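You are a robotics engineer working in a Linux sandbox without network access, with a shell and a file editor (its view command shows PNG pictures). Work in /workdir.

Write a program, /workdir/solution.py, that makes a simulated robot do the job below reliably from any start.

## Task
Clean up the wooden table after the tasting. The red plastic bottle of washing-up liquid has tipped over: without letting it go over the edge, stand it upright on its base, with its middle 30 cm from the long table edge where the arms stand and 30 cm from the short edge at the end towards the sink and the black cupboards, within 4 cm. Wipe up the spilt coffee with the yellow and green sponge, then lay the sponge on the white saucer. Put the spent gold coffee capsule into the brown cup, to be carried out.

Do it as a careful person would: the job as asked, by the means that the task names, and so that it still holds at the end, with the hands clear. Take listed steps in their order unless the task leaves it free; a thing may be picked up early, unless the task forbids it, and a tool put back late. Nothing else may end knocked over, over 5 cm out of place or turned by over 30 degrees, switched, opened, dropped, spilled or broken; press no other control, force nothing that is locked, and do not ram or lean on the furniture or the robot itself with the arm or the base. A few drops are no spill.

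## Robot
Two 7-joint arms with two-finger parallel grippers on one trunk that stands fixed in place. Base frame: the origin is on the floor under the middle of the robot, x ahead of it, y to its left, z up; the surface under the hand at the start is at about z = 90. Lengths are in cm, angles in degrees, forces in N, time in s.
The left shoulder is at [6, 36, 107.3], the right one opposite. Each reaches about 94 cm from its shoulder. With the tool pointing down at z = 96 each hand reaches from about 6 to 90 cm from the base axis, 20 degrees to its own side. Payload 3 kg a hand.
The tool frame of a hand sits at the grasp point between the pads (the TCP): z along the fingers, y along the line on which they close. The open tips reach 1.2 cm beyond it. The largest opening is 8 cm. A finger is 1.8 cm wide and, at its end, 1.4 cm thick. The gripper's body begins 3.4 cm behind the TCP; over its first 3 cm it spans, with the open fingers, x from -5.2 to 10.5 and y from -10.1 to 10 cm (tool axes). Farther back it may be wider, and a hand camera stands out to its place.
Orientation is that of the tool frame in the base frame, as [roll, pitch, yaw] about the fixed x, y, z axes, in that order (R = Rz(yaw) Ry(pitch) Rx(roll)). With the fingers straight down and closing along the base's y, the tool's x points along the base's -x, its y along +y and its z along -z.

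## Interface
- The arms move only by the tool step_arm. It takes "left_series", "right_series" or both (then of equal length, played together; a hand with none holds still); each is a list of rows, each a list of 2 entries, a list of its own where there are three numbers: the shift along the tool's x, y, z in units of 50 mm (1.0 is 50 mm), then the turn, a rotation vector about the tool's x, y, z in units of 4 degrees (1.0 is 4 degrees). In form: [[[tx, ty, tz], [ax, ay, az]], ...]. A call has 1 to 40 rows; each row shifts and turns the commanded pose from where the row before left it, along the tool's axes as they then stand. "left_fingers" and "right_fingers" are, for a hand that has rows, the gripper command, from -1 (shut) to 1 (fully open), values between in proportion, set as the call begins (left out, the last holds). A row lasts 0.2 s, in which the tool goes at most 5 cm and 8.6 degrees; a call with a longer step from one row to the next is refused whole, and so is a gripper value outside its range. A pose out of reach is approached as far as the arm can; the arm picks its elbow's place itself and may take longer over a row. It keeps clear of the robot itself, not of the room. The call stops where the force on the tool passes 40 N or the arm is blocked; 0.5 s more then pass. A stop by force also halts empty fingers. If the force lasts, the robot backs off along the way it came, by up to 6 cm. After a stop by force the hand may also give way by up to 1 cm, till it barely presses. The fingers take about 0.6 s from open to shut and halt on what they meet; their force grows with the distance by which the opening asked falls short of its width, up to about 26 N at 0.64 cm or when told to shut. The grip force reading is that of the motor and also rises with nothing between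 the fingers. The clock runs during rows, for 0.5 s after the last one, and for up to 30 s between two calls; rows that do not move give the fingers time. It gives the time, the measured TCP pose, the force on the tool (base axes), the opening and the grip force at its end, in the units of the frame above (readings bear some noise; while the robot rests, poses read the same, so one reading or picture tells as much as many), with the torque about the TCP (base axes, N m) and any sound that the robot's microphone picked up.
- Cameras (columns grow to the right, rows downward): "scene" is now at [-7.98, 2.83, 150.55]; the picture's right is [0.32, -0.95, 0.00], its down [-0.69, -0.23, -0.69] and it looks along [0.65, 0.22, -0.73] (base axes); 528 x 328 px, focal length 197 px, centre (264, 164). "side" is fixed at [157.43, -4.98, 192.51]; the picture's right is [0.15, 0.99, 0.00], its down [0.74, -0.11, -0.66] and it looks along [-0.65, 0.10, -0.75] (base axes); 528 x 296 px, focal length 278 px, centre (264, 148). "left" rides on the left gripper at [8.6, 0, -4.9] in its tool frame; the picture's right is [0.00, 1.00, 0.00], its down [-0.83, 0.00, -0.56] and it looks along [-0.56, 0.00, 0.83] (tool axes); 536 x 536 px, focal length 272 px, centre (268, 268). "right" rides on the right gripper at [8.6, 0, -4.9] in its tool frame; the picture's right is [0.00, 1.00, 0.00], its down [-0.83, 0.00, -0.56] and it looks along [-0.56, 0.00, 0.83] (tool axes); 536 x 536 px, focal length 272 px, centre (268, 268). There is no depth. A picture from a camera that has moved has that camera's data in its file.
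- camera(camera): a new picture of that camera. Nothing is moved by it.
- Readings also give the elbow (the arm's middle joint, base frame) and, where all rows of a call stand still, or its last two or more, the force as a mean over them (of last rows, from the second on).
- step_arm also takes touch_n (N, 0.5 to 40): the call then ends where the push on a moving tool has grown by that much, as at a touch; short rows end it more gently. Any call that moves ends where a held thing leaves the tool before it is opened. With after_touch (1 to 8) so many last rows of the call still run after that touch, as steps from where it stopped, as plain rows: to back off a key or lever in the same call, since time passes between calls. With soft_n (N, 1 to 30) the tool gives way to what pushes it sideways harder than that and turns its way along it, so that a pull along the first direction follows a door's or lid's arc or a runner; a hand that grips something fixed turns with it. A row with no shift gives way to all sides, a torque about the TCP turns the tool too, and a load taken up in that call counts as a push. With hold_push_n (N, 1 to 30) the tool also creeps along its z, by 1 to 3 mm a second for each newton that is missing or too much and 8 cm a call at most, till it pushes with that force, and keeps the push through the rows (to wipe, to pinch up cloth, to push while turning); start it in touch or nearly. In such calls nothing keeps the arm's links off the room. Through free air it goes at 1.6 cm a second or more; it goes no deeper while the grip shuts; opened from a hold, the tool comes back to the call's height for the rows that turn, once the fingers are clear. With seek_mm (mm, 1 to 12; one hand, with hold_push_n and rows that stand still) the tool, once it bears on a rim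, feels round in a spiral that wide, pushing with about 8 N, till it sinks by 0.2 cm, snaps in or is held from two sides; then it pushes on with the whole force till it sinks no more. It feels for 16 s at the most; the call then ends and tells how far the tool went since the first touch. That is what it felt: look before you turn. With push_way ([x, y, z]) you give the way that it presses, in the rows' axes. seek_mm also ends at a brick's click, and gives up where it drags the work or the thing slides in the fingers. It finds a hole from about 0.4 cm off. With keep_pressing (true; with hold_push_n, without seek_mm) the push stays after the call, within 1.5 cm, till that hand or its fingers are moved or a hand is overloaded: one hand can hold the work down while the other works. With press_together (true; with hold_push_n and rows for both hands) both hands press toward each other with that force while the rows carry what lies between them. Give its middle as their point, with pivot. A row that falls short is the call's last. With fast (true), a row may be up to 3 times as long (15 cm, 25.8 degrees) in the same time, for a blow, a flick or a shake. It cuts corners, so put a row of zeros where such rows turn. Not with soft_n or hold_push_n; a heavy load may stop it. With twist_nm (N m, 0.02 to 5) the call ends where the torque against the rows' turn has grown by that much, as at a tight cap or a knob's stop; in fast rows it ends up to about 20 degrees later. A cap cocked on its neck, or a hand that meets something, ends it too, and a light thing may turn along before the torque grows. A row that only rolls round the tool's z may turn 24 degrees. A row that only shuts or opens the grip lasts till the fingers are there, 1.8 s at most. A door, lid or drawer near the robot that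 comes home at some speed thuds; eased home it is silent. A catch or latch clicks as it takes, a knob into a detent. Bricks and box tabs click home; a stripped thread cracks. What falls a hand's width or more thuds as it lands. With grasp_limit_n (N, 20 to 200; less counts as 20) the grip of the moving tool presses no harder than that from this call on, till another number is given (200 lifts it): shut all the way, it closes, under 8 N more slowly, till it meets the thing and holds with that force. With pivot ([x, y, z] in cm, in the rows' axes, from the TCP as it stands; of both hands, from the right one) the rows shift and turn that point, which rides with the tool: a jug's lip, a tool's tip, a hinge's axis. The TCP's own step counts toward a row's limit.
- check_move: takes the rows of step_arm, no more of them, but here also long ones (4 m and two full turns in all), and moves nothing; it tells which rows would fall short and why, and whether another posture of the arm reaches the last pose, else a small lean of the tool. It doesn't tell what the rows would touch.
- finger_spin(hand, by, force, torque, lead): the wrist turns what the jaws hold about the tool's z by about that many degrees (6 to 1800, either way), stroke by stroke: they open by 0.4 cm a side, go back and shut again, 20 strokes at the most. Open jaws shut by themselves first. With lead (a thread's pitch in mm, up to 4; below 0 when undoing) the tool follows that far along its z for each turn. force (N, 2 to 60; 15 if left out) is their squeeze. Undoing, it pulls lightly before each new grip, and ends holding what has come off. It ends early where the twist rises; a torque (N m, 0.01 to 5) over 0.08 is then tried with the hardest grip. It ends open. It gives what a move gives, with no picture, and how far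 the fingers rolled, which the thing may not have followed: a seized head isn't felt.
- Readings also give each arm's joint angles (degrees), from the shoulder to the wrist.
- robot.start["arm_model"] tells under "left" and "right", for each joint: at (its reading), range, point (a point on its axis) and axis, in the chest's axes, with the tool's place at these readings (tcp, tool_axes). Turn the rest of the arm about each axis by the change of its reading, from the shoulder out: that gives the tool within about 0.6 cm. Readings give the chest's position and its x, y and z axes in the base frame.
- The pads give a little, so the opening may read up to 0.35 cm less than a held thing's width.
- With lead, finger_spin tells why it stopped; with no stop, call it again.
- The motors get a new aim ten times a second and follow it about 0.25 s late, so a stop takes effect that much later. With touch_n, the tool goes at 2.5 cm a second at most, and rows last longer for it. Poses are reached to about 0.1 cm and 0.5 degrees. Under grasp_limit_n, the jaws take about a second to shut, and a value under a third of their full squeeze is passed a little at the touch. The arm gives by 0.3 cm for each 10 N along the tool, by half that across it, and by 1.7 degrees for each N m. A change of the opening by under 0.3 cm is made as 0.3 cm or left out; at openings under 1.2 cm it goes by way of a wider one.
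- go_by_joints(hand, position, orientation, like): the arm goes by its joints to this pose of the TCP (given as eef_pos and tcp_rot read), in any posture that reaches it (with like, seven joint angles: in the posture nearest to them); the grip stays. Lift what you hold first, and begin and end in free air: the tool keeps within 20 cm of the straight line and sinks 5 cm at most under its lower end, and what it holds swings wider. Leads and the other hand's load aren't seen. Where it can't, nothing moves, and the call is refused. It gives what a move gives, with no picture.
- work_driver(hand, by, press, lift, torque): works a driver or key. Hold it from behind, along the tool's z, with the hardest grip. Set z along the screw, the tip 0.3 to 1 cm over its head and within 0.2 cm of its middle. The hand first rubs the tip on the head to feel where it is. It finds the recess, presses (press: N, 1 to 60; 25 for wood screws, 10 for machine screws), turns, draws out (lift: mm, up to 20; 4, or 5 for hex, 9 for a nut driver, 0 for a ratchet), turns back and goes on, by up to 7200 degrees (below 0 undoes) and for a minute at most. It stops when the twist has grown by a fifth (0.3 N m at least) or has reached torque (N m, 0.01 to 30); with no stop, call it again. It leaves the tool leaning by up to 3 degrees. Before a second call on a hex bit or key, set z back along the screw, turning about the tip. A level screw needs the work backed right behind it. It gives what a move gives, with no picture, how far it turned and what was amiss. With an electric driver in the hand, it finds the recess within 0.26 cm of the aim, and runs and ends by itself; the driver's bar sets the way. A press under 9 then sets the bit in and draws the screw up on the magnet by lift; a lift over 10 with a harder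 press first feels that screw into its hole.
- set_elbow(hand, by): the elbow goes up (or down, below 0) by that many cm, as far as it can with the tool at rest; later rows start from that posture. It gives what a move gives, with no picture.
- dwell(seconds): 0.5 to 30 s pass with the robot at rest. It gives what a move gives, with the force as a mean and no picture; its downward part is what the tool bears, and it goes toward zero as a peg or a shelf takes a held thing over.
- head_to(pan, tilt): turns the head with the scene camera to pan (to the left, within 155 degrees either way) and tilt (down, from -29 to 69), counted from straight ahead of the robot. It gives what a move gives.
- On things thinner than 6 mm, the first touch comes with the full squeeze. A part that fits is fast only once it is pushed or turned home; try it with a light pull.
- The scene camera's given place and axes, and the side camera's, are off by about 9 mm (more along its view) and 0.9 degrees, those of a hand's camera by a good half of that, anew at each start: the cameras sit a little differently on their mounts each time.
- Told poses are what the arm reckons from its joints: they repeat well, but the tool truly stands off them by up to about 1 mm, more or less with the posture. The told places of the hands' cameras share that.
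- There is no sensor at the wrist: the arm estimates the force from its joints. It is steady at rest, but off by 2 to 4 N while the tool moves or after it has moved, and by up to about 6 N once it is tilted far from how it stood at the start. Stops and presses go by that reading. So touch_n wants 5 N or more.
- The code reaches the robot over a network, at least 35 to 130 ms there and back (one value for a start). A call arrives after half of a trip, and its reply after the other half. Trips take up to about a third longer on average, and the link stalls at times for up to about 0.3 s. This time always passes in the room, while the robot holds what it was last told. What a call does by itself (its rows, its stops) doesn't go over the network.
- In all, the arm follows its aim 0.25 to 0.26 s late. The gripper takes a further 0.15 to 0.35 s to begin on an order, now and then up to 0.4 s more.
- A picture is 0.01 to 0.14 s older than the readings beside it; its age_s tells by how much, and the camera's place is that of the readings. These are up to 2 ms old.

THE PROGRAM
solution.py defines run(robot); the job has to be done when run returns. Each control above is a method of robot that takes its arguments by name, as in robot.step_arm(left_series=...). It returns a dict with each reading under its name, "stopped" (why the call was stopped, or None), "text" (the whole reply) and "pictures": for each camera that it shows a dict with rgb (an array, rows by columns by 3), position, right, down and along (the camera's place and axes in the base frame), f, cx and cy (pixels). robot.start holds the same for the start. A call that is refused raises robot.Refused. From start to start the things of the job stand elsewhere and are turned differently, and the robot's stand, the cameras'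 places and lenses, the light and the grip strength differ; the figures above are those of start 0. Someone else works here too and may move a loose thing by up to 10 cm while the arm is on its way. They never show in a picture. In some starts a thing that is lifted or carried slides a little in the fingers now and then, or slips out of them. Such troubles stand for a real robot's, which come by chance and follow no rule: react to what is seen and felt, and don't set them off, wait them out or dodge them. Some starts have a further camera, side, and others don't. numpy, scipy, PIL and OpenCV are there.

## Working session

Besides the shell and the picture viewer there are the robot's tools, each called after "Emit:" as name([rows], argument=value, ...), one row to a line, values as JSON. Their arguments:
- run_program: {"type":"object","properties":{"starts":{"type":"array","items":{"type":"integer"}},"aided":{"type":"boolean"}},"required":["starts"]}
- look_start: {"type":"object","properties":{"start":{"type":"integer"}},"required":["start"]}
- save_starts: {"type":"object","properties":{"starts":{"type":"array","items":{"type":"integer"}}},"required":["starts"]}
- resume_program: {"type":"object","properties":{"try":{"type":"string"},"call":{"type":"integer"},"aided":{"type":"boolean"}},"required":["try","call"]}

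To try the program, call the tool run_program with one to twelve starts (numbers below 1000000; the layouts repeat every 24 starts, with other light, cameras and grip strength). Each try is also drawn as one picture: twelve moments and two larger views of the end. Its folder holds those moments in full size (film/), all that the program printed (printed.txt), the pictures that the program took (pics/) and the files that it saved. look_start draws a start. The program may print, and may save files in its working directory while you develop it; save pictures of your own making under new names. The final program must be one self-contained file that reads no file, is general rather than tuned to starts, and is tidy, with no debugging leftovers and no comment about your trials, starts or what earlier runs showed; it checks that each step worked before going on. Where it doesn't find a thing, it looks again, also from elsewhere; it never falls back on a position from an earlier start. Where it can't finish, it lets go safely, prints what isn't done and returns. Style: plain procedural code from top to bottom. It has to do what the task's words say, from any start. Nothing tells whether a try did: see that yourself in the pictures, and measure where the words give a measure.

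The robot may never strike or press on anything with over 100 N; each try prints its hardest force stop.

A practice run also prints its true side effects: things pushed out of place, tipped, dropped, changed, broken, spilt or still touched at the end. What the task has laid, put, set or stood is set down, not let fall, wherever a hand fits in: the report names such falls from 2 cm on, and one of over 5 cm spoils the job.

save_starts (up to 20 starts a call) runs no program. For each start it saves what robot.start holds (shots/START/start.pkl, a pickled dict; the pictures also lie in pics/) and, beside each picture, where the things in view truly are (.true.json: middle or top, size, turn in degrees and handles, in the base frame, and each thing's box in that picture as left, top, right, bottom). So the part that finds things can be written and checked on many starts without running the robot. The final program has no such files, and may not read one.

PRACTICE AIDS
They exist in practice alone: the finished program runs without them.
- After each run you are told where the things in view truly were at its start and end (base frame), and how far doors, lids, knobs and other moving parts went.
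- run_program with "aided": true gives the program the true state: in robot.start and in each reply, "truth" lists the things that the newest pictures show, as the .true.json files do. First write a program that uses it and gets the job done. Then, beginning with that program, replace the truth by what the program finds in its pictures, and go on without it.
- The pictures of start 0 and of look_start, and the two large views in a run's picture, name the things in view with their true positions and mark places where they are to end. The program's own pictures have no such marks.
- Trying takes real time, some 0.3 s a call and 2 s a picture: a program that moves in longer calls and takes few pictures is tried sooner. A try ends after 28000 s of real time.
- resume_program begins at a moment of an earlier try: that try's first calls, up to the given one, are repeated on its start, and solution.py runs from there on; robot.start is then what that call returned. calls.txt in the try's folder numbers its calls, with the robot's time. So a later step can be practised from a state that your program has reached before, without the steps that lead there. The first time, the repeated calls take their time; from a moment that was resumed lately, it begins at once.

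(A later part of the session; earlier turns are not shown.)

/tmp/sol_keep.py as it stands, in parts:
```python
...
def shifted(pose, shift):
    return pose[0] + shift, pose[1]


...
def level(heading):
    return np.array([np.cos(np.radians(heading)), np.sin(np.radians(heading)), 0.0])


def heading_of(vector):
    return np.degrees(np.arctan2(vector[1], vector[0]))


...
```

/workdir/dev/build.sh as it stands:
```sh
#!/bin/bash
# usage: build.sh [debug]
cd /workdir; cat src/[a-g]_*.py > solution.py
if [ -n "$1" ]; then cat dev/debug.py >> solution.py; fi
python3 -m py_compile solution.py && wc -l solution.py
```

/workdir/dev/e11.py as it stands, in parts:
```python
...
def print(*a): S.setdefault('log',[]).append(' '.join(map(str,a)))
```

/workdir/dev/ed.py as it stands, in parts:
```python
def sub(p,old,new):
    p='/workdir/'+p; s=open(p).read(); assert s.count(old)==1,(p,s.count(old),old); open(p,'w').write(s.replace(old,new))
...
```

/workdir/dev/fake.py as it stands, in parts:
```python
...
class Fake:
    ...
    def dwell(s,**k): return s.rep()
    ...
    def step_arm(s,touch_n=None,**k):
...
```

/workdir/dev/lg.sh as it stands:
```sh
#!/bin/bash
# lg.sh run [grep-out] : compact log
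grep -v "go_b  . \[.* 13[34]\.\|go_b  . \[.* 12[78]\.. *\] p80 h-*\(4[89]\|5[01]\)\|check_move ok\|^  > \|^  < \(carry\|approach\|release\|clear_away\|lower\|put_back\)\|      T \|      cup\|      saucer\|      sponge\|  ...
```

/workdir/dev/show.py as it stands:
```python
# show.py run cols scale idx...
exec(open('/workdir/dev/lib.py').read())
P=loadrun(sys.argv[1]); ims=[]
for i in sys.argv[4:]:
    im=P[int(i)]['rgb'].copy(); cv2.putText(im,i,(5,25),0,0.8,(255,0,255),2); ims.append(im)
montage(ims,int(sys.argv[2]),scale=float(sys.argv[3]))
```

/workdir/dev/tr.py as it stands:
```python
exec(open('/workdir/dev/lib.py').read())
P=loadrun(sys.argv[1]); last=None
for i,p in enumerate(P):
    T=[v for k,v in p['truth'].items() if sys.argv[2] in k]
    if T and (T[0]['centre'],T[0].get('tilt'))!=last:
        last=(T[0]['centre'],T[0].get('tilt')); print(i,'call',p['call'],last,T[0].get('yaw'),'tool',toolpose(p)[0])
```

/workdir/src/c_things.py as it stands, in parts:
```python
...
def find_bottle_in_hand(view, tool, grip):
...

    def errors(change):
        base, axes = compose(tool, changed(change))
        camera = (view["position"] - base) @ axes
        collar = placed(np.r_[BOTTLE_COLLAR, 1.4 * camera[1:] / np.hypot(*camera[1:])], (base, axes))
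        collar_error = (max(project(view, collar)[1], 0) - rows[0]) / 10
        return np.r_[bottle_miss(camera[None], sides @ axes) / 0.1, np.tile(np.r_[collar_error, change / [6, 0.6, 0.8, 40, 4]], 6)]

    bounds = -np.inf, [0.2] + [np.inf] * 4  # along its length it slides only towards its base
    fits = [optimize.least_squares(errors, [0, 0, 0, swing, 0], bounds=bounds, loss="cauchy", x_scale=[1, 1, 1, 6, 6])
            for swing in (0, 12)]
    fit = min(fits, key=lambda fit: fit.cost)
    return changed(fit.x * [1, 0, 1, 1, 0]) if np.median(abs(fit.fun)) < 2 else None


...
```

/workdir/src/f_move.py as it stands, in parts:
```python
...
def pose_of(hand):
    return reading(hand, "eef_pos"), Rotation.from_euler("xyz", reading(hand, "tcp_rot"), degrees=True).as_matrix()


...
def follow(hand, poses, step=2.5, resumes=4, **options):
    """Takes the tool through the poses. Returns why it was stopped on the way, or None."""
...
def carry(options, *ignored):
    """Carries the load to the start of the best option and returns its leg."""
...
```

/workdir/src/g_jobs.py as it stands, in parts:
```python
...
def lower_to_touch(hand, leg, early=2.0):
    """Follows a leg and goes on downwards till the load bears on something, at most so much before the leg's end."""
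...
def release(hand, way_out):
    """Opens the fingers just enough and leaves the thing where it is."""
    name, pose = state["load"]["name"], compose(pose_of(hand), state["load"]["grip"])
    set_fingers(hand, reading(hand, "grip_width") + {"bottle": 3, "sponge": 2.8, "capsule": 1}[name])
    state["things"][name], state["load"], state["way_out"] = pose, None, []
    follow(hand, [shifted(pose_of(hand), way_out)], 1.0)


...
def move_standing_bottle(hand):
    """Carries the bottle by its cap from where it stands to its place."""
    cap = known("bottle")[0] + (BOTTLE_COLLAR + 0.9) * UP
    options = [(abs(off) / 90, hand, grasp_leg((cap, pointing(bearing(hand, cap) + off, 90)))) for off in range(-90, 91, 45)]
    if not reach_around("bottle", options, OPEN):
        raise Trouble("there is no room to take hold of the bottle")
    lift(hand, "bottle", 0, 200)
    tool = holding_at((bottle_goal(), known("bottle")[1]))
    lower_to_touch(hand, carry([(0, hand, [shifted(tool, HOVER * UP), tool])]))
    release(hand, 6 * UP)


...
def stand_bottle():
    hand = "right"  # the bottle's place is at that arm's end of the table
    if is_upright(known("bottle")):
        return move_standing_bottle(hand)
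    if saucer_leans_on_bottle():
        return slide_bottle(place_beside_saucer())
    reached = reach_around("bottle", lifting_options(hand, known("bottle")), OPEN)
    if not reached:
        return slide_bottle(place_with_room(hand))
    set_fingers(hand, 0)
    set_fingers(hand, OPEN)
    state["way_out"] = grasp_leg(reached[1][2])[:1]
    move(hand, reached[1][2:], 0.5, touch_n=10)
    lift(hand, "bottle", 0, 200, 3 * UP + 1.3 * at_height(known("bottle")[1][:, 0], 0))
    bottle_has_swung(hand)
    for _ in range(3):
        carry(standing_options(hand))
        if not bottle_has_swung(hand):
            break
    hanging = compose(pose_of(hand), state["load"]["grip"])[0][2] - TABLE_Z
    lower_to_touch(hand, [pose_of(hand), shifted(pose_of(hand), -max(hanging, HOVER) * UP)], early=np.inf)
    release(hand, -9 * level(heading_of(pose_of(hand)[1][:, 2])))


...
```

Emit:
resume_program(try="026_start74", call=32, aided=true)

```text
start 74: the program ran to its end; ended at 74 s after 5 calls; force stops 0; side effects: sponge was laid on the spill, not wiped over it; picture: runs/028_start74/film.png
truly, at the start (base frame, cm): washing-up liquid middle [50.9, 2.0, 92.5], turned -91.0 degrees; tasting table top [75.0, 7.4, 90.0], turned -90.0 degrees; sponge middle [34.9, 53.4, 91.6]; saucer middle [65.4, 18.9, 91.0], turned 82.0 degrees; coffee capsule middle [95.7, 21.8, 91.3], turned -72.0 degrees; coffee cup middle [91.2, 7.2, 92.9], turned -164.0 degrees; kitchen scale tare button middle [52.4, 46.4, 91.9], slid to -0.0 (shut 0.0, open 0.2); tamper middle [36.9, 1.9, 94.1], turned -90.0 degrees
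truly, at the end (base frame, cm): washing-up liquid middle [55.7, -22.6, 101.2], turned -19.0 degrees; tasting table top [75.0, 7.4, 90.0], turned -90.0 degrees; sponge middle [34.9, 53.4, 91.6]; saucer middle [65.4, 18.9, 91.0], turned 82.0 degrees; coffee capsule middle [95.7, 21.8, 91.3], turned -72.0 degrees; coffee cup middle [91.2, 7.2, 92.9], turned -164.0 degrees; tamper middle [36.8, 1.9, 94.1], turned -90.0 degrees
truly, parts that move: kitchen scale tare button slides from 0 (shut) to 2 (open) mm: -0 at the start, -0 to -0 on the way, -0 at the end
A [('washing-up liquid', [54.9, -23.1, 101.4], -17.0, 5)]
[54.64, -23.39, 108.73] [1.9, 4.2, -0.4]
B [('washing-up liquid', [55.7, -22.6, 101.2], -19.0, 0)]
[52.28, -32.05, 108.83] [1.6, 4.8, 1.0]
C [('washing-up liquid', [55.7, -22.6, 101.2], -19.0, 0)]
```

```bash
cd /workdir && cat dev/t15.py; cat dev/ed.py; python3 dev/t15.py $(ls runs | grep -E '^02[46]_') 2>&1 | tail -80
```

```text
exec(open('/workdir/dev/lib.py').read())
ims=[]
for run in sys.argv[1:]:
  for f in sorted(glob.glob(f'/workdir/runs/{run}*/views.pkl')):
    P=loadrun(f)
    for i,p in enumerate(P):
        T=p['truth'].get('washing-up liquid'); tool=toolpose(p)
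        if not T or np.linalg.norm(T['centre']-tool[0])>4: continue
        v=make_view('right',p,345); c=np.array(T['centre'])
        t0=time.time(); g=find_bottle_in_hand(v,tool,(np.array([-10.1,0,0]),turn([180,0,0])))
        if g is None: print(f[14:25],i,None); continue
        b=compose(tool,g)
        print(f[14:25],i,'true tilt',T['tilt'],'est %.1f'%np.degrees(np.arccos(b[1][2,0])),'swing %.1f'%np.degrees(np.arcsin(-g[1][2,0])),'centre err',(b[0]+11.25*b[1][:,0]-c)@tool[1],g[0],'%.2fs'%(time.time()-t0))
def sub(p,old,new):
    p='/workdir/'+p; s=open(p).read(); assert s.count(old)==1,(p,s.count(old),old); open(p,'w').write(s.replace(old,new))
def between(p,a,b,new):
    p='/workdir/'+p; s=open(p).read(); i=s.index(a); j=s.index(b,i) if b else len(s); open(p,'w').write(s[:i]+new+s[j:])
A,B,C,D,E,F,G=['src/'+x+'.py' for x in 'a_head b_views c_things d_clear e_arm f_move g_jobs'.split()]
024_start12 7 true tilt 90 est 89.9 swing 0.5 centre err [0.11 0.07 0.2 ] [-9.9   0.    0.17] 0.10s
024_start12 8 true tilt 1 est 1.8 swing 1.7 centre err [ 0.11 -0.01  0.15] [-9.91  0.    0.43] 0.06s
024_start14 14 true tilt 90 est 89.8 swing 0.3 centre err [ 0.06 -0.02  0.15] [-9.94  0.    0.16] 0.09s
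024_start14 15 true tilt 0 est 1.1 swing 0.6 centre err [0.05 0.03 0.19] [-9.94  0.    0.21] 0.09s
024_start53 7 true tilt 90 est 90.5 swing -0.6 centre err [ 0.16 -0.1  -0.05] [-10.11   0.    -0.02] 0.08s
024_start53 8 true tilt 1 est 1.3 swing -0.0 centre err [-0.    0.08  0.1 ] [-10.13   0.     0.12] 0.09s
024_start54 28 true tilt 90 est 90.3 swing -0.3 centre err [0.05 0.07 0.01] [-9.94  0.    0.  ] 0.13s
024_start54 29 true tilt 0 est 0.9 swing -0.1 centre err [ 0.03 -0.09 -0.1 ] [-10.     0.    -0.04] 0.07s
024_start55 7 true tilt 90 est 91.0 swing -1.2 centre err [-0.01 -0.03 -0.08] [-10.04   0.    -0.17] 0.12s
024_start55 15 true tilt 90 est 90.9 swing -0.9 centre err [-0.03 -0.07 -0.06] [-9.97  0.   -0.17] 0.09s
024_start55 16 true tilt 1 est 1.0 swing 0.0 centre err [-0.28  0.01 -0.24] [-10.17   0.    -0.16] 0.07s
024_start56 7 true tilt 90 est 89.8 swing -0.2 centre err [-0.08 -0.06  0.04] [-10.01   0.     0.03] 0.14s
024_start56 8 true tilt 0 est 1.0 swing 0.0 centre err [-0.06 -0.04  0.14] [-10.06   0.    -0.01] 0.07s
024_start57 7 true tilt 90 est 91.4 swing -1.2 centre err [-0.04  0.05 -0.05] [-9.89  0.   -0.36] 0.13s
024_start57 8 true tilt 3 est 2.4 swing 2.7 centre err [-0.   -0.01 -0.  ] [-9.89  0.    0.52] 0.07s
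024_start58 7 true tilt 72 est 73.7 swing 16.3 centre err [-0.27 -0.05 -0.21] [-9.68  0.    2.94] 0.07s
024_start58 15 true tilt 72 est 75.4 swing 16.7 centre err [-0.01  0.07 -0.27] [-9.5   0.    2.78] 0.05s
024_start58 16 true tilt 20 est 19.9 swing -6.4 centre err [-0.29 -0.08 -0.25] [-10.11   0.    -1.27] 0.11s
024_start58 17 true tilt 3 est 3.4 swing -7.1 centre err [-0.15 -0.03 -0.07] [-9.95  0.   -1.25] 0.07s
024_start59 14 true tilt 90 est 90.9 swing -1.1 centre err [-0.02 -0.02 -0.12] [-10.12   0.    -0.29] 0.10s
024_start59 15 true tilt 0 est 1.0 swing 0.3 centre err [-0.03  0.09 -0.09] [-10.16   0.    -0.  ] 0.08s
024_start61 7 true tilt 90 est 91.2 swing -1.2 centre err [-0.12 -0.01 -0.22] [-9.99  0.   -0.19] 0.07s
024_start61 8 true tilt 1 est 1.1 swing -0.0 centre err [-0.29 -0.01 -0.42] [-10.14   0.    -0.12] 0.09s
024_start63 7 true tilt 90 est 90.3 swing 0.7 centre err [ 0.2  -0.06  0.17] [-10.22   0.     0.24] 0.11s
024_start63 8 true tilt 1 est 2.9 swing 3.0 centre err [0.1  0.12 0.31] [-10.17   0.     0.83] 0.07s
024_start64 7 true tilt 90 est 90.1 swing -0.5 centre err [-0.    0.03 -0.1 ] [-10.2    0.    -0.03] 0.09s
024_start64 8 true tilt 0 est 1.1 swing 0.4 centre err [ 0.    0.11 -0.01] [-10.15   0.     0.3 ] 0.07s
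026_start55 7 true tilt 90 est 91.1 swing -1.3 centre err [ 0.02 -0.05 -0.05] [-10.02   0.    -0.23] 0.07s
026_start55 15 true tilt 90 est 90.2 swing 1.0 centre err [-0.14 -0.04 -0.08] [-9.9   0.   -0.19] 0.07s
026_start55 16 true tilt 2 est 2.3 swing 2.1 centre err [-0.09 -0.08 -0.08] [-12.42   0.     0.49] 0.08s
026_start58 7 true tilt 71 est 74.2 swing 16.0 centre err [-0.11 -0.02 -0.26] [-9.54  0.    2.66] 0.10s
026_start58 8 true tilt 6 est 4.4 swing 12.2 centre err [ 0.21 -0.09 -1.1 ] [-11.33   0.     2.29] 0.07s
026_start58 9 true tilt 10 est 10.8 swing 20.1 centre err [ 1.17 -0.14 -1.75] [-9.96  0.    3.11] 0.09s
026_start58 10 true tilt 7 est 4.5 swing 18.1 centre err [ 1.03 -0.07 -1.98] [-10.22   0.     2.47] 0.10s
026_start66 7 true tilt 90 est 89.4 swing 1.3 centre err [-0.06 -0.05  0.1 ] [-9.93  0.    0.24] 0.08s
026_start66 8 true tilt 1 est 1.3 swing 1.4 centre err [ 0.06 -0.1   0.03] [-9.93  0.    0.25] 0.10s
026_start68 7 true tilt 90 est 90.3 swing 0.1 centre err [ 0.17 -0.15  0.1 ] [-10.02   0.     0.23] 0.11s
026_start68 8 true tilt 0 est 1.2 swing 0.3 centre err [0.01 0.04 0.14] [-10.07   0.     0.24] 0.08s
026_start69 7 true tilt 90 est 91.0 swing -0.6 centre err [ 0.07 -0.01  0.07] [-10.02   0.    -0.08] 0.13s
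026_start69 8 true tilt 0 est 1.0 swing 0.2 centre err [-0.04 -0.02 -0.09] [-10.76   0.     0.07] 0.06s
026_start70 7 true tilt 90 est 89.9 swing 0.7 centre err [ 0.07 -0.09  0.09] [-10.07   0.     0.1 ] 0.11s
026_start70 8 true tilt 3 est 3.1 swing 3.3 centre err [0.15 0.   0.31] [-10.08   0.     0.6 ] 0.08s
026_start71 7 true tilt 90 est 90.6 swing 0.6 centre err [-0.03  0.1   0.01] [-9.93  0.   -0.01] 0.07s
026_start71 8 true tilt 1 est 1.1 swing 1.3 centre err [-0.09 -0.09 -0.06] [-9.96  0.    0.12] 0.08s
026_start73 7 true tilt 90 est 90.6 swing -0.7 centre err [-0.22 -0.04 -0.1 ] [-10.05   0.    -0.21] 0.06s
026_start73 15 true tilt 90 est 90.7 swing -0.2 centre err [-0.1   0.03 -0.01] [-9.9   0.   -0.09] 0.07s
026_start73 16 true tilt 4 est 4.5 swing 5.0 centre err [-0.07 -0.09  0.24] [-12.39   0.     1.08] 0.06s
026_start73 17 true tilt 2 est 0.9 swing 5.0 centre err [ 0.01 -0.07  0.2 ] [-12.39   0.     1.08] 0.07s
026_start74 7 true tilt 90 est 90.4 swing -0.1 centre err [ 0.07 -0.01  0.  ] [-10.08   0.    -0.01] 0.10s
026_start74 8 true tilt 6 est 2.8 swing 2.9 centre err [ 1.13 -0.07  0.28] [-11.48   0.     0.56] 0.07s
026_start76 7 true tilt 90 est 90.8 swing -0.6 centre err [ 0.07 -0.   -0.  ] [-9.9   0.    0.09] 0.08s
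026_start76 8 true tilt 1 est 0.7 swing 0.3 centre err [ 0.04 -0.    0.12] [-9.9   0.    0.35] 0.08s
026_start79 7 true tilt 90 est 90.7 swing -0.8 centre err [-0.06  0.01 -0.09] [-10.     0.    -0.17] 0.06s
026_start79 8 true tilt 1 est 0.5 swing 0.5 centre err [-0.19 -0.15 -0.2 ] [-10.14   0.    -0.03] 0.08s
026_start83 14 true tilt 90 est 88.8 swing 1.0 centre err [-0.19  0.03  0.11] [-10.02   0.     0.41] 0.08s
026_start83 29 true tilt 90 est 89.4 swing 1.3 centre err [ 0.03 -0.01  0.1 ] [-10.09   0.     0.23] 0.06s
026_start83 30 true tilt 4 est 4.2 swing 4.4 centre err [-0.08 -0.11 -0.05] [-10.49   0.     0.94] 0.08s
026_start83 31 true tilt 1 est 1.0 swing 4.4 centre err [-0.12 -0.11 -0.05] [-10.49   0.     0.95] 0.06s
```

```bash
cd /workdir && bash dev/lg.sh 026_start58 | head -42; python3 dev/tr.py 026_start58 wash | head -12
```

```text
1 t6 go_b r [ 28. -62. 128.] p80 h-50 w8.0 g0.1 F[ 2.4 -0.2 -0.2] 
 pics 0 1 2 3 4 5
 bottle [42.2 3.3 92.6] x[1.0, -0.02, 0.01] z[-0.01, 0.0, 1.0]
 coffee 58.0 in_cup False goal [ 49.7 -17.8 90. ]
 < make_way 0.0s 
16 t33 go_b r [ 49.1 3.1 128. ] p90 h-1 w8.0 g0.1 F[-0.5 -3.3 -1. ] 
18 t38 series=22 r [ 49.2 3.1 101.6] p90 h-1 w8.0 g0.1 F[-0.9 -0.3 -0.9] 
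 pics 6
 fit bottle agreed 42.2 of 54.9
 < look_closer 0.0s bottle [42.2 3.4 92.6] shift [-0.05, 0.1, 0.0]
20 t43 series=20 touch=7 r [49.1 3.2 92.7] p89 h-1 w8.0 g0.0 F[ 0. -0.5 1.8] 
21 t45 series=5 fingers=-1.0 r [49.1 3.2 92.7] p89 h-1 w7.2 g22.2 F[ 0.1 -0.1 1.9] 
22 t47 series=5 fingers=1.0 r [49.1 3.2 92.7] p89 h-1 w8.0 g0.0 F[ 0.1 -0.3 1.9] 
23 t49 series=7 touch=10 r [52.3 3.2 92.6] p90 h-1 w8.0 g0.1 F[-2.1 -0.9 -1. ] 
24 t51 series=5 fingers=-1.0 r [52.3 3.2 92.6] p90 h-1 w7.7 g21.6 F[-2. -0.6 -0.9] 
25 t52 series=5 r [53.5 3.2 95.7] p90 h-1 w7.7 g22.1 F[ 0.1 -0.5 -6.6] 
 pics 7
 in hand [-9.6 0. 2.6] swing 15.7
 < bottle_has_swung 0.1s True grip [-9.6 0. 2.6] swing 15.7 base [44. 3.3 93.1] up[0.962, -0.018, 0.272]
28 t61 series=40 r [54.3 -8.3 99.9] p70 h155 w7.7 g22.0 F[ 0.9 0.4 -7.7] 
29 t67 series=22 r [ 49.8 -17.7 102.3] p16 h82 w7.8 g21.5 F[3.1 0.2 1.5] 
 pics 8
 in hand [-11. 0. 1.3] swing 9.0
 < bottle_has_swung 0.1s True grip [-11. 0. 1.3] swing 9.0 base [ 49.6 -19.5 91.4] up[0.014, 0.122, 0.992]
32 t72 series=22 r [ 49.8 -17.4 103.2] p9 h83 w7.8 g21.5 F[ 0.1 0. -8.7] 
 pics 9
 in hand [-10.7 0. 1.1] swing 13.5
 < bottle_has_swung 0.1s True grip [-10.7 0. 1.1] swing 13.5 base [ 49.6 -18. 92.4] up[0.002, -0.077, 0.997]
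35 t78 series=22 r [ 49.9 -16.2 103. ] p13 h83 w7.8 g21.7 F[-1.6 -1.8 -8.8] 
 pics 10
 in hand [-10.3 0. 2.2] swing 20.6
 < bottle_has_swung 0.5s True grip [-10.3 0. 2.2] swing 20.6 base [ 49.9 -16.5 92.5] up[-0.017, -0.125, 0.992]
37 t80 series=12 touch=6 r [ 49.9 -16.1 102.3] p13 h83 w7.8 g21.3 F[-1.1 -0.7 -6.7] STOP in row 5 (right hand): touch 
38 t82 series=5 fingers=1.0 r [ 50. -16.2 102.3] p13 h83 w8.0 g0.0 F[ 0.6 -0.5 -0.9] 
39 t84 series=10 r [ 48.7 -25.2 102.3] p13 h83 w8.0 g0.1 F[-0.4 -0.2 -1.7] 
40 t89 series=21 r [ 48.7 -25.2 128.1] p13 h83 w8.0 g0.1 F[ 0.4 -1.5 -3.9] 
 pics 11 12 13 14 15 16
55 t115 go_b r [ 28. -62. 128.] p80 h-50 w8.0 g0.0 F[ 1.5 -0.8 0.8] 
 bottle [ 50.7 -15.1 90. ] x[0.0, 0.0, 1.0] z[-0.43, -0.9, 0.0]
 coffee 58.2 in_cup False goal [ 49.7 -17.8 90. ]
 < make_way 0.0s 
56 t121 go_b l [ 39.6 36.6 128. ] p90 h178 w8.0 g0.0 F[ 0.2 1.1 -0.8] 
0 call 3 ([53.6, 3.1, 92.5], 90) -91.0 tool [ 36.03  35.17 134.06]
7 call 26 ([54.8, 3.2, 95.9], 71) -91.0 tool [53.41  3.24 95.72]
8 call 30 ([49.9, -16.9, 101.5], 6) -10.0 tool [ 49.69 -17.7  102.3 ]
9 call 33 ([49.9, -16.5, 102.4], 10) -9.0 tool [ 49.66 -17.36 103.13]
10 call 36 ([50.0, -15.4, 102.2], 7) -9.0 tool [ 49.83 -16.17 102.97]
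11 call 43 ([51.0, -15.3, 101.2], 0) -24.0 tool [ 36.06  35.11 134.05]
```

```bash
cd /workdir && python3 dev/show.py 026_start58 4 0.7 7 8 9 10
```

```text
(no output)
```

View /workdir/dev/m.png

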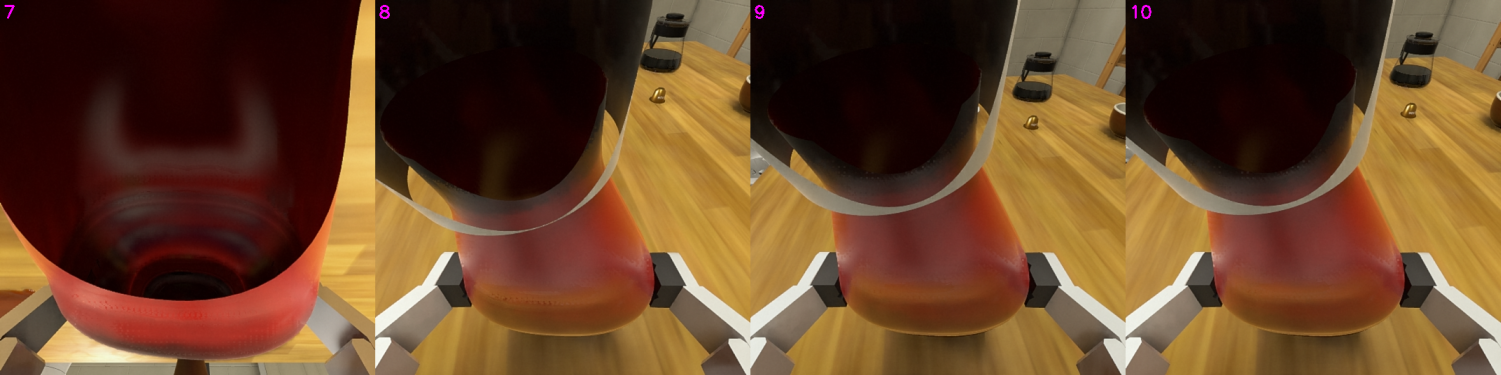

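```bash
cd /workdir && cat > solution.py <<'E'
import numpy as np
def run(robot):
    def t(r): 
        T=r.get("truth"); T=T["things"] if isinstance(T,dict) else T
        return [(x["centre"],x.get("tilt")) for x in (T or []) if "wash" in x["name"]]
    def go(dx,dz,n=6,**k): return robot.step_arm(right_series=[[[dx/5/n,0,dz/5/n],[0,0,0]]]*n,**k)
    at=7.0
    for along in (8.0,8.5,9.0,9.5,10.1,7.5):
        go(along-at,0); at=along
        r=go(0,0,5,right_fingers=-1); w=r["right_grip_width"]
        r=go(0,-3,5); r=robot.dwell(seconds=3)
        c=robot.camera(camera="right"); print(along,w,r["right_eef_pos"],r["right_finger_force"],r["right_torque"],t(c))
        go(0,3,8); r=go(0,0,5,right_fingers=1); c=robot.camera(camera="right"); print("   down",r["right_eef_pos"],t(c))
E
```

```text
(no output)
```

Emit:
resume_program(try="026_start58", call=22, aided=true)

```text
start 58: the program ran to its end; ended at 125 s after 48 calls; force stops 1, the hardest at 46 N; side effects: sponge was laid on the spill, not wiped over it; picture: runs/029_start58/film.png
truly, at the start (base frame, cm): washing-up liquid middle [53.6, 3.1, 92.5], turned -91.0 degrees; tasting table top [70.0, 12.5, 90.0], turned -90.0 degrees; sponge middle [39.3, 36.6, 91.6]; saucer middle [59.9, 32.9, 91.0], turned 112.0 degrees; coffee capsule middle [78.4, 22.7, 91.3], turned 15.0 degrees; coffee cup middle [99.0, 15.6, 92.9], turned -157.0 degrees; tamper middle [39.6, 3.0, 94.1], turned -90.0 degrees; kitchen scale tare button middle [55.1, 47.5, 91.9], slid to -0.0 (shut 0.0, open 0.2)
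truly, at the end (base frame, cm): washing-up liquid middle [53.5, 3.0, 92.5], turned -91.0 degrees; tasting table top [70.0, 12.5, 90.0], turned -90.0 degrees; sponge middle [39.3, 36.6, 91.6]; saucer middle [59.9, 32.9, 91.0], turned 112.0 degrees; coffee capsule middle [78.4, 22.7, 91.3], turned 15.0 degrees; coffee cup middle [99.0, 15.6, 92.9], turned -157.0 degrees; tamper middle [39.5, 3.0, 94.1], turned -90.0 degrees; coffee bag middle [89.2, -3.1, 99.2], turned -109.0 degrees; kitchen scale tare button middle [55.1, 47.5, 91.9], slid to -0.0 (shut 0.0, open 0.2)
truly, parts that move: kitchen scale tare button slides from 0 (shut) to 2 (open) mm: -0 at the start, -0 to -0 on the way, -0 at the end
8.0 7.15 [50.19, 3.16, 95.69] 22.2 [-0.03, -0.01, -0.09] [([53.6, 3.1, 95.5], 90)]
   down [50.19, 3.19, 92.65] [([53.6, 3.1, 92.5], 90)]
8.5 7.34 [50.64, 3.18, 95.69] 22.3 [-0.04, -0.06, -0.07] [([53.6, 3.1, 95.5], 90)]
   down [50.7, 3.19, 92.66] [([53.7, 3.2, 92.5], 90)]
9.0 7.51 [51.14, 3.14, 95.6] 22.6 [-0.07, 0.1, -0.09] [([53.7, 3.1, 95.4], 90)]
   down [51.18, 3.17, 92.58] [([53.7, 3.1, 92.5], 90)]
9.5 7.67 [51.63, 3.16, 95.63] 21.6 [-0.13, 0.0, -0.18] [([53.7, 3.1, 95.9], 70)]
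   down [51.59, 3.19, 92.57] [([53.9, 3.1, 92.5], 90)]
10.1 7.74 [52.28, 3.14, 95.6] 22.1 [0.02, 0.04, -0.07] [([53.8, 3.1, 95.8], 71)]
   down [52.24, 3.16, 92.49] [([53.9, 3.1, 92.5], 90)]
7.5 7.11 [49.72, 3.23, 96.01] 15.9 [-0.06, 0.0, -0.05] [([53.5, 3.1, 92.5], 90)]
   down [49.79, 3.5, 95.91] [([53.5, 3.0, 92.5], 90)]
```

```bash
cd /workdir && for d in $(ls runs | cut -d_ -f1 | sort -u); do f=$(ls runs/${d}_*/solution.py | head -1); echo "$d $(ls -d runs/${d}_* | sed 's/.*start//' | tr '\n' ' ') :: $(grep -m1 -E 'BOTTLE_BALANCE.* = |BOTTLE_GRIP.* = ' $f)"; done
```

```text
003 0  :: 
004 0  :: 
005 0  :: 
006 0  :: 
007 10  :: 
008 14 19 3  :: 
009 1 10 2 20 21 4  :: 
010 14  :: 
011 1 10 12 14 4  :: 
012 14  :: 
013 19  :: 
014 19  :: 
015 12 17  :: 
016 12  :: 
017 12  :: 
018 0 3 5  :: 
019 25 26 27 28 30 31 32 33 34 35 36 37  :: 
020 16 17 18 19 20 21 22 23 24 29 38 39  :: 
021 0  :: BOTTLE_WAIST, BOTTLE_BALANCE, BOTTLE_TIP = 7.0, 10.1, 21.9
022 0 1 2 4  :: BOTTLE_WAIST, BOTTLE_BALANCE, BOTTLE_COLLAR, BOTTLE_TIP = 7.0, 10.1, 19.5, 21.9
023 0 12 14 17 19 3  :: BOTTLE_WAIST, BOTTLE_BALANCE, BOTTLE_SHOULDER, BOTTLE_COLLAR, BOTTLE_TIP = 7.0, 10.1, 12.8, 19.5, 21.9
024 12 14 53 54 55 56 57 58 59 61 63 64  :: BOTTLE_WAIST, BOTTLE_BALANCE, BOTTLE_SHOULDER, BOTTLE_COLLAR, BOTTLE_TIP = 7.0, 10.1, 12.8, 19.5, 21.9
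025 55  :: BOTTLE_WAIST, BOTTLE_BALANCE, BOTTLE_SHOULDER, BOTTLE_COLLAR, BOTTLE_TIP = 7.0, 10.1, 12.8, 19.5, 21.9
026 55 58 66 68 69 70 71 73 74 76 79 83  :: BOTTLE_WAIST, BOTTLE_BALANCE, BOTTLE_SHOULDER, BOTTLE_COLLAR, BOTTLE_TIP = 7.0, 10.1, 12.8, 19.5, 21.9
027 74  :: 
028 74  :: 
029 58  :: ls: cannot access 'runs/010_*/solution.py': No such file or directory
```

```bash
cd /workdir && bash dev/lg.sh 026_start83 | head -100; python3 dev/tr.py 026_start83 wash | head -12
```

```text
1 t6 go_b r [ 28. -62. 128.] p80 h-50 w8.0 g0.0 F[-0.8 0.7 -0.6] 
 pics 0 1 2 3 4 5
 bottle [46.3 3.5 92.4] x[0.96, -0.28, 0.0] z[-0.0, 0.0, 1.0]
 coffee 57.5 in_cup False goal [ 59.8 -22.9 90. ]
 < make_way 0.0s 
16 t33 go_b r [ 80.7 -12.2 128. ] p48 h37 w8.0 g0.0 F[ 0.7 2. -2.9] 
18 t38 series=22 r [ 84.6 -11. 98.8] p48 h37 w8.0 g0.0 F[ 1.2 2.9 -1.5] 
 pics 6
 < look_closer 0.0s capsule [89.4 -7.4 90. ] shift [0.01, -0.13, 0.0]
20 t41 series=5 fingers=0.4 r [ 84.7 -10.9 98.8] p48 h37 w5.6 g0.1 F[ 0.7 2.1 -1.7] 
21 t46 series=20 touch=7 r [89.3 -7.4 92.1] p48 h37 w5.6 g0.0 F[-0.4 3.1 -1. ] 
22 t49 series=5 fingers=-1.0 grasp=20 r [89.3 -7.5 92.1] p48 h37 w2.7 g17.8 F[ 0.2 2.9 -1.4] 
23 t51 series=4 r [89.3 -7.5 94.3] p48 h37 w2.7 g19.5 F[ 1.4 2.4 -1.7] 
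25 t60 series=40 r [77.4 -6.7 94.9] p114 h179 w2.7 g18.5 F[ 1.2 1.5 -0.5] 
26 t65 series=25 r [77.1 -3.1 94.5] p47 h97 w2.7 g19.1 F[ 0.4 0.4 -1.6] 
27 t68 series=11 touch=6 r [77. -3.1 92.2] p47 h97 w2.7 g19.7 F[-0.1 0.1 -0.2] STOP in row 9 (right hand): touch 
28 t70 series=5 fingers=-0.08 r [77. -3.1 92.2] p47 h97 w3.6 g0.1 F[-0.3 0.2 -0.5] 
29 t72 series=7 r [77.5 -7.1 96.7] p47 h97 w3.6 g0.0 F[ 2.2 1.2 -1.7] 
30 t77 series=21 r [ 70.1 -10.1 128. ] p48 h97 w3.6 g0.0 F[-0.6 1.3 -1.3] 
31 t79 series=5 fingers=1.0 r [ 70.1 -10.1 128. ] p48 h97 w8.0 g0.1 F[-0.6 1. -0.4] 
 pics 7 8 9
39 t95 go_b l [ 28. 62. 128.] p80 h50 w8.0 g0.1 F[ 0. -0.6 0.1] 
 pics 10 11 12
 bottle [46.4 3.3 92.6] x[0.96, -0.27, 0.01] z[-0.01, 0.0, 1.0]
 coffee 58.2 in_cup False goal [ 59.8 -22.9 90. ]
 < make_way 0.0s 
47 t110 go_b r [ 53.1 1.4 128. ] p89 h-16 w8.0 g0.0 F[-1.6 -0.8 0.6] 
49 t115 series=22 r [ 53. 1.5 101.6] p90 h-15 w8.0 g0.0 F[-1.4 -0.2 -0.8] 
 pics 13
 fit bottle agreed 42.6 of 61.2
 < look_closer 0.0s bottle [46.3 3.3 92.6] shift [-0.1, 0.0, -0.0]
51 t119 series=20 touch=7 r [53. 1.5 92.7] p90 h-16 w8.0 g0.1 F[-1.2 0.3 -0.1] 
52 t121 series=5 fingers=-1.0 r [53. 1.4 92.7] p89 h-16 w7.2 g38.9 F[-0.6 1. 0.7] 
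53 t123 series=5 fingers=1.0 r [53. 1.4 92.7] p89 h-16 w8.0 g0.1 F[-0.2 1.3 0.7] 
54 t125 series=7 touch=10 r [56. 0.5 92.6] p90 h-16 w8.0 g0.1 F[-2.5 0.5 0. ] 
55 t127 series=5 fingers=-1.0 r [56. 0.5 92.6] p90 h-16 w7.7 g38.5 F[-2.1 0.6 0.1] 
56 t129 series=5 r [57.4 0.2 95.6] p90 h-16 w7.7 g38.9 F[-2.8 1.1 -5.7] 
 pics 14
 in hand [-10.1 -0. 0.4] swing 0.9
 < bottle_has_swung 0.1s False grip [-10.2 -0. 0. ] swing 0.2 base [47.6 3. 95.5] up[0.961, -0.278, 0.009]
59 t138 series=40 r [ 58.9 -14.8 100.1] p54 h147 w7.7 g39.1 F[-1. 2.3 -8.6] 
60 t140 series=19 r [ 59.1 -16.9 101.2] p31 h130 w0.0 g19.3 F[-0.1 2.6 -2.7] STOP in row 6 (right hand): the held thing left the tool 
61 t142 series=5 fingers=-0.62 r [ 59.1 -16.9 101.2] p31 h130 w1.5 g0.0 F[-0.3 1.9 -3. ] 
 ! carry the bottle is not in the hand
62 t146 series=21 r [ 59.1 -16.9 127.9] p31 h130 w1.5 g0.1 F[ 0.2 1.3 -3.9] 
63 t149 series=5 fingers=1.0 r [ 59. -16.9 128. ] p31 h130 w8.0 g0.0 F[ 0.3 1.6 -3.7] 
64 t154 go_b r [ 28. -62. 128.] p80 h-50 w8.0 g0.1 F[-1.1 0.2 -0.7] 
 pics 15 16 17 18 19 20
 bottle [75.7 -5.1 92.5] x[-0.93, 0.37, 0.01] z[0.01, -0.0, 1.0]
 coffee 57.5 in_cup False goal [ 59.8 -22.9 90. ]
 < make_way 0.0s 
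79 t179 go_b r [ 62.2 -6.2 127.9] p90 h158 w8.0 g0.0 F[-1.2 -1. -0.5] 
81 t184 series=22 r [ 69.4 -2.5 101.7] p90 h158 w8.0 g0.1 F[-1.9 -0.5 -1.7] 
 pics 21
 fit bottle agreed 38.6 of 45.0
 < look_closer 0.0s bottle [75.8 -5.2 92.5] shift [0.08, -0.08, -0.0]
83 t189 series=19 touch=7 r [69.3 -2.5 92.5] p90 h158 w8.0 g0.1 F[-0.8 0.2 0.4] 
84 t191 series=5 fingers=-1.0 r [69.3 -2.5 92.5] p90 h158 w7.1 g39.2 F[-0.3 0.5 0.1] 
85 t192 series=5 fingers=1.0 r [69.3 -2.5 92.5] p90 h158 w8.0 g0.1 F[-0.7 0.2 0. ] 
86 t194 series=5 touch=10 r [67.3 -1.8 92.5] p90 h158 w8.0 g0.0 F[-0.7 0.2 -1. ] 
87 t196 series=5 fingers=-1.0 r [67.3 -1.8 92.5] p90 h158 w7.6 g38.9 F[-1. 0.2 -1. ] 
88 t198 series=5 r [66.1 -1.3 95.8] p90 h158 w7.7 g0.0 F[-1.6 1.2 1.6] 
89 t199 dwel secon=1 r [66.1 -1.2 96.2] p90 h157 w0.0 g30.6 F[-2.4 -0.1 10.2] 
90 t202 series=5 fingers=-0.62 r [66.1 -1.2 96.2] p90 h158 w1.5 g0.0 F[-1.9 0.8 0.1] 
91 t207 series=21 r [ 59.4 -5.3 127.4] p90 h157 w1.5 g0.0 F[-1.6 0.2 1.3] 
92 t209 series=5 fingers=1.0 r [ 59.4 -5.3 127.3] p90 h158 w8.0 g0.0 F[-0.8 0.9 0.9] 
93 t216 go_b r [ 28. -62. 128.] p80 h-50 w8.0 g0.1 F[-1.9 0.4 -0.7] 
 pics 22 23 24 25 26 27
 bottle [75. -5.1 92.5] x[-0.93, 0.36, -0.01] z[-0.01, 0.0, 1.0]
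 coffee 55.2 in_cup False goal [ 59.8 -22.9 90. ]
 < make_way 0.0s 
108 t242 go_b r [ 61.3 -6.4 128. ] p90 h159 w8.0 g0.1 F[-1.4 0.4 -0.6] 
110 t247 series=22 r [ 68.3 -2.6 101.4] p91 h159 w8.0 g0.0 F[-1.4 0.1 -0.2] 
 pics 28
 fit bottle agreed 45.4 of 51.3
 < look_closer 0.0s bottle [75.1 -5.3 92.5] shift [0.08, -0.12, 0.0]
112 t251 series=19 touch=7 r [68.5 -2.7 92.4] p90 h159 w8.0 g0.0 F[-1.2 0. -0.4] 
113 t253 series=5 fingers=-1.0 r [68.5 -2.7 92.4] p90 h159 w7.1 g39.1 F[-1.8 -0.4 -0.3] 
114 t255 series=5 fingers=1.0 r [68.5 -2.7 92.4] p90 h159 w8.0 g0.2 F[-1.2 -0.2 -0.5] 
115 t257 series=7 touch=10 r [65.6 -1.6 92.4] p91 h159 w8.0 g0.0 F[-0.5 0.5 -0.6] 
116 t259 series=5 fingers=-1.0 r [65.6 -1.7 92.4] p90 h159 w7.7 g38.7 F[-0.4 0.9 -0.9] 
117 t261 series=5 r [64.4 -1.2 95.4] p90 h159 w7.7 g38.8 F[-0.4 1. -5.6] 
 pics 29
 in hand [-10. 0. 0.2] swing 1.1
 < bottle_has_swung 0.1s False grip [-10.1 0. -0. ] swing 0.1 base [73.9 -4.8 95.5] up[-0.933, 0.361, -0.005]
120 t270 series=40 r [ 59.9 -22.4 102.5] p2 h76 w7.7 g38.9 F[ 0.3 4. -8.3] 
121 t271 series=2 r [ 59.8 -23. 102.3] p0 h73 w7.7 g39.5 F[ 1.7 3.8 -8.4] 
 pics 30
 in hand [-10.5 0. 0.9] swing 4.2
 < bottle_has_swung 0.1s True grip [-10.5 0. 0.9] swing 4.2 base [ 60.1 -22.2 91.8] up[-0.018, -0.071, 0.997]
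124 t276 series=22 r [ 59.7 -23. 103. ] p4 h74 w7.7 g38.1 F[ 1.1 3.4 -9.1] 
 pics 31
 in hand [-10.5 0. 1. ] swing 4.8
 < bottle_has_swung 0.1s False grip [-10.5 0. 0.9] swing 4.2 base [ 59.8 -22.9 92.4] up[0.001, -0.0, 1.0]
126 t279 series=12 touch=6 r [ 59.8 -23. 100.5] p4 h74 w7.7 g38.8 F[ 1.3 2.4 -7.3] STOP in row 10 (right hand): touch 
127 t281 series=5 fingers=1.0 r [ 59.8 -23. 100.5] p4 h74 w8.0 g0.0 F[ 1.9 3. -2.8] 
128 t283 series=10 r [ 57.2 -31.7 100.5] p4 h74 w8.0 g0.0 F[ 1. 5. -3.3] 
129 t288 series=21 r [ 57.1 -31.7 128. ] p4 h74 w8.0 g0.1 F[ 0.5 4.9 -4.8] 
130 t295 go_b r [ 28. -62. 128.] p80 h-50 w8.0 g0.1 F[-1.6 -0.9 -0.1] 
 pics 32 33 34
0 call 3 ([57.3, 0.2, 92.5], 90) -106.0 tool [ 36.07  29.34 134.07]
14 call 57 ([58.6, -0.2, 95.5], 90) -106.0 tool [57.24  0.16 95.59]
15 call 66 ([65.4, -0.9, 92.5], 90) -112.0 tool [ 33.04  40.17 134.05]
22 call 95 ([64.6, -1.2, 92.5], 90) -111.0 tool [ 41.07  20.06 134.06]
29 call 118 ([63.3, -0.8, 95.5], 90) -111.0 tool [64.35 -1.21 95.4 ]
30 call 122 ([59.9, -22.9, 103.1], 4) 158.0 tool [ 59.76 -23.   102.29]
31 call 125 ([59.8, -22.9, 103.8], 1) 159.0 tool [ 59.64 -23.06 102.97]
32 call 132 ([59.8, -23.0, 101.2], 0) 156.0 tool [ 36.    30.11 134.03]
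```

```bash
cd /workdir && grep -h "fingers=-1.0 grasp=200" runs/0{19,20,22,23,24,26}_*/log.txt | head -0; for d in runs/0{19,20,22,23,24,26}_*; do grep -m1 -E "fingers=-1(.0)? .* w7\.[0-9] g" $d/log.txt | sed -E 's/.* g([0-9.]+) .*/\1/'; done | sort -n | tr '\n' ' '
cat > dev/x1.py <<'E'
exec(open('/workdir/dev/ed.py').read())
sub(G,'''    lower_to_touch(hand, carry([(0, hand, [shifted(tool, HOVER * UP), tool])]))
''','''    lower_to_touch(hand, carry([(0, hand, [shifted(tool, HOVER * UP), tool])]), early=np.inf)
''')
sub(G,'''    release(hand, -9 * level(heading_of(pose_of(hand)[1][:, 2])))
''','''    back = -level(heading_of(pose_of(hand)[1][:, 2]))
    release(hand, 7 * UP + 0.7 * back)  # up to where it narrows, as the open fingers may still touch its sides
    follow(hand, [shifted(pose_of(hand), 8 * back)], 1.0)
''')
sub(C,'''    bounds = -np.inf, [0.2] + [np.inf] * 4  # along its length it slides only towards its base
''','''    bounds = [-np.inf, -np.inf, -0.7, -np.inf, -np.inf], [1.5] + [np.inf] * 4
''')
E
python3 dev/x1.py; python3 dev/t15.py 024_start58 026_start58 026_start74 026_start55 024_start5[3-7]
```

```text
21.9 22.2 22.2 24.9 25.9 26.3 26.8 28.7 29.2 29.3 29.6 30.9 31.0 31.5 31.9 32.3 32.9 33.2 33.7 35.7 36.4 36.5 36.6 37.2 38.2 38.8 38.9 39.1 40.0 41.3 42.3 43.7 43.7 024_start58 7 true tilt 72 est 73.7 swing 16.3 centre err [-0.27 -0.05 -0.21] [-9.68  0.    2.94] 0.06s
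024_start58 15 true tilt 72 est 76.3 swing 15.7 centre err [ 0.26  0.07 -0.29] [-9.28  0.    2.58] 0.07s
024_start58 16 true tilt 20 est 19.9 swing -6.4 centre err [-0.29 -0.08 -0.25] [-10.11   0.    -1.27] 0.08s
024_start58 17 true tilt 3 est 3.4 swing -7.1 centre err [-0.15 -0.03 -0.06] [-9.95  0.   -1.25] 0.08s
026_start58 7 true tilt 71 est 74.4 swing 15.8 centre err [ 0.03 -0.02 -0.23] [-9.41  0.    2.64] 0.09s
026_start58 8 true tilt 6 est 9.2 swing 7.2 centre err [ 0.65 -0.09 -1.23] [-11.05   0.     1.2 ] 0.07s
026_start58 9 true tilt 10 est 11.1 swing 20.4 centre err [ 1.18 -0.14 -1.75] [-9.93  0.    3.17] 0.08s
026_start58 10 true tilt 7 est 5.5 swing 19.2 centre err [ 1.09 -0.07 -1.86] [-10.09   0.     2.78] 0.09s
026_start74 7 true tilt 90 est 90.4 swing -0.1 centre err [ 0.07 -0.01  0.  ] [-10.08   0.    -0.01] 0.09s
026_start74 8 true tilt 6 est 2.8 swing 2.9 centre err [ 1.13 -0.07  0.28] [-11.48   0.     0.56] 0.06s
026_start55 7 true tilt 90 est 91.1 swing -1.3 centre err [ 0.02 -0.05 -0.05] [-10.02   0.    -0.23] 0.06s
026_start55 15 true tilt 90 est 90.8 swing 0.3 centre err [ 0.18 -0.04  0.18] [-9.58  0.   -0.05] 0.09s
026_start55 16 true tilt 2 est 2.3 swing 2.1 centre err [-0.09 -0.08 -0.08] [-12.42   0.     0.49] 0.06s
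024_start53 7 true tilt 90 est 90.5 swing -0.6 centre err [ 0.16 -0.1  -0.05] [-10.11   0.    -0.02] 0.06s
024_start53 8 true tilt 1 est 1.3 swing -0.0 centre err [-0.    0.08  0.1 ] [-10.13   0.     0.12] 0.08s
024_start54 28 true tilt 90 est 90.2 swing -0.2 centre err [0.05 0.07 0.02] [-9.93  0.    0.04] 0.13s
024_start54 29 true tilt 0 est 0.9 swing -0.1 centre err [ 0.03 -0.09 -0.1 ] [-10.     0.    -0.04] 0.07s
024_start55 7 true tilt 90 est 91.0 swing -1.2 centre err [-0.01 -0.03 -0.08] [-10.04   0.    -0.17] 0.08s
024_start55 15 true tilt 90 est 90.9 swing -0.9 centre err [-0.03 -0.07 -0.06] [-9.97  0.   -0.17] 0.06s
024_start55 16 true tilt 1 est 1.0 swing 0.0 centre err [-0.28  0.01 -0.24] [-10.18   0.    -0.16] 0.07s
024_start56 7 true tilt 90 est 89.7 swing -0.1 centre err [-0.08 -0.06  0.04] [-10.01   0.     0.04] 0.11s
024_start56 8 true tilt 0 est 1.0 swing 0.0 centre err [-0.06 -0.04  0.14] [-10.06   0.    -0.01] 0.07s
024_start57 7 true tilt 90 est 90.3 swing -0.2 centre err [0.02 0.05 0.14] [-9.83  0.    0.02] 0.10s
024_start57 8 true tilt 3 est 3.0 swing 3.3 centre err [ 0.05 -0.01  0.12] [-9.83  0.    0.75] 0.08sgrep: runs/019_*/log.txt: No such file or directory
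grep: runs/020_*/log.txt: No such file or directory
grep: runs/019_start25/log.txt: No such file or directory
grep: runs/019_start26/log.txt: No such file or directory
grep: runs/019_start27/log.txt: No such file or directory
grep: runs/019_start28/log.txt: No such file or directory
grep: runs/019_start30/log.txt: No such file or directory
grep: runs/019_start31/log.txt: No such file or directory
grep: runs/019_start32/log.txt: No such file or directory
grep: runs/019_start33/log.txt: No such file or directory
grep: runs/019_start34/log.txt: No such file or directory
grep: runs/019_start35/log.txt: No such file or directory
grep: runs/019_start36/log.txt: No such file or directory
grep: runs/019_start37/log.txt: No such file or directory
grep: runs/020_start16/log.txt: No such file or directory
grep: runs/020_start17/log.txt: No such file or directory
grep: runs/020_start18/log.txt: No such file or directory
grep: runs/020_start19/log.txt: No such file or directory
grep: runs/020_start20/log.txt: No such file or directory
grep: runs/020_start21/log.txt: No such file or directory
grep: runs/020_start22/log.txt: No such file or directory
grep: runs/020_start23/log.txt: No such file or directory
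grep: runs/020_start24/log.txt: No such file or directory
grep: runs/020_start29/log.txt: No such file or directory
grep: runs/020_start38/log.txt: No such file or directory
grep: runs/020_start39/log.txt: No such file or directory
```

```bash
cd /workdir && for d in runs/0{22,23,24,26}_*; do echo $(grep -m1 -E "fingers=-1(.0)? .* w7\.[0-9] g" $d/log.txt | sed -E 's/.* g([0-9.]+) .*/\1/') $d $(grep -c "not in the hand" $d/printed.txt); done | sort -n | tr '\n' ';'
bash dev/build.sh debug && cat >> solution.py <<'E'
STEPS[:] = STEPS[1:2]
BOTTLE_BALANCE = 8.7
E
```

```text
runs/023_start14 0;21.9 runs/023_start17 0;22.2 runs/024_start58 2;22.2 runs/026_start58 0;24.9 runs/024_start56 0;25.9 runs/023_start0 0;26.3 runs/022_start0 2;26.8 runs/026_start70 0;28.7 runs/026_start68 0;29.2 runs/023_start3 0;29.3 runs/026_start73 1;29.6 runs/022_start2 0;30.9 runs/026_start76 0;31.0 runs/024_start59 1;31.5 runs/024_start55 1;31.9 runs/026_start55 1;32.3 runs/026_start71 0;32.9 runs/026_start66 0;33.2 runs/024_start63 0;33.7 runs/023_start19 0;35.7 runs/022_start1 1;36.4 runs/024_start61 1;36.5 runs/023_start12 1;36.6 runs/024_start54 3;37.2 runs/024_start12 0;38.2 runs/024_start57 0;38.8 runs/024_start64 0;38.9 runs/026_start83 2;39.1 runs/022_start4 0;40.0 runs/026_start69 0;41.3 runs/024_start14 0;42.3 runs/026_start74 1;43.7 runs/024_start53 0;43.7 runs/026_start79 0;1523 solution.py
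```

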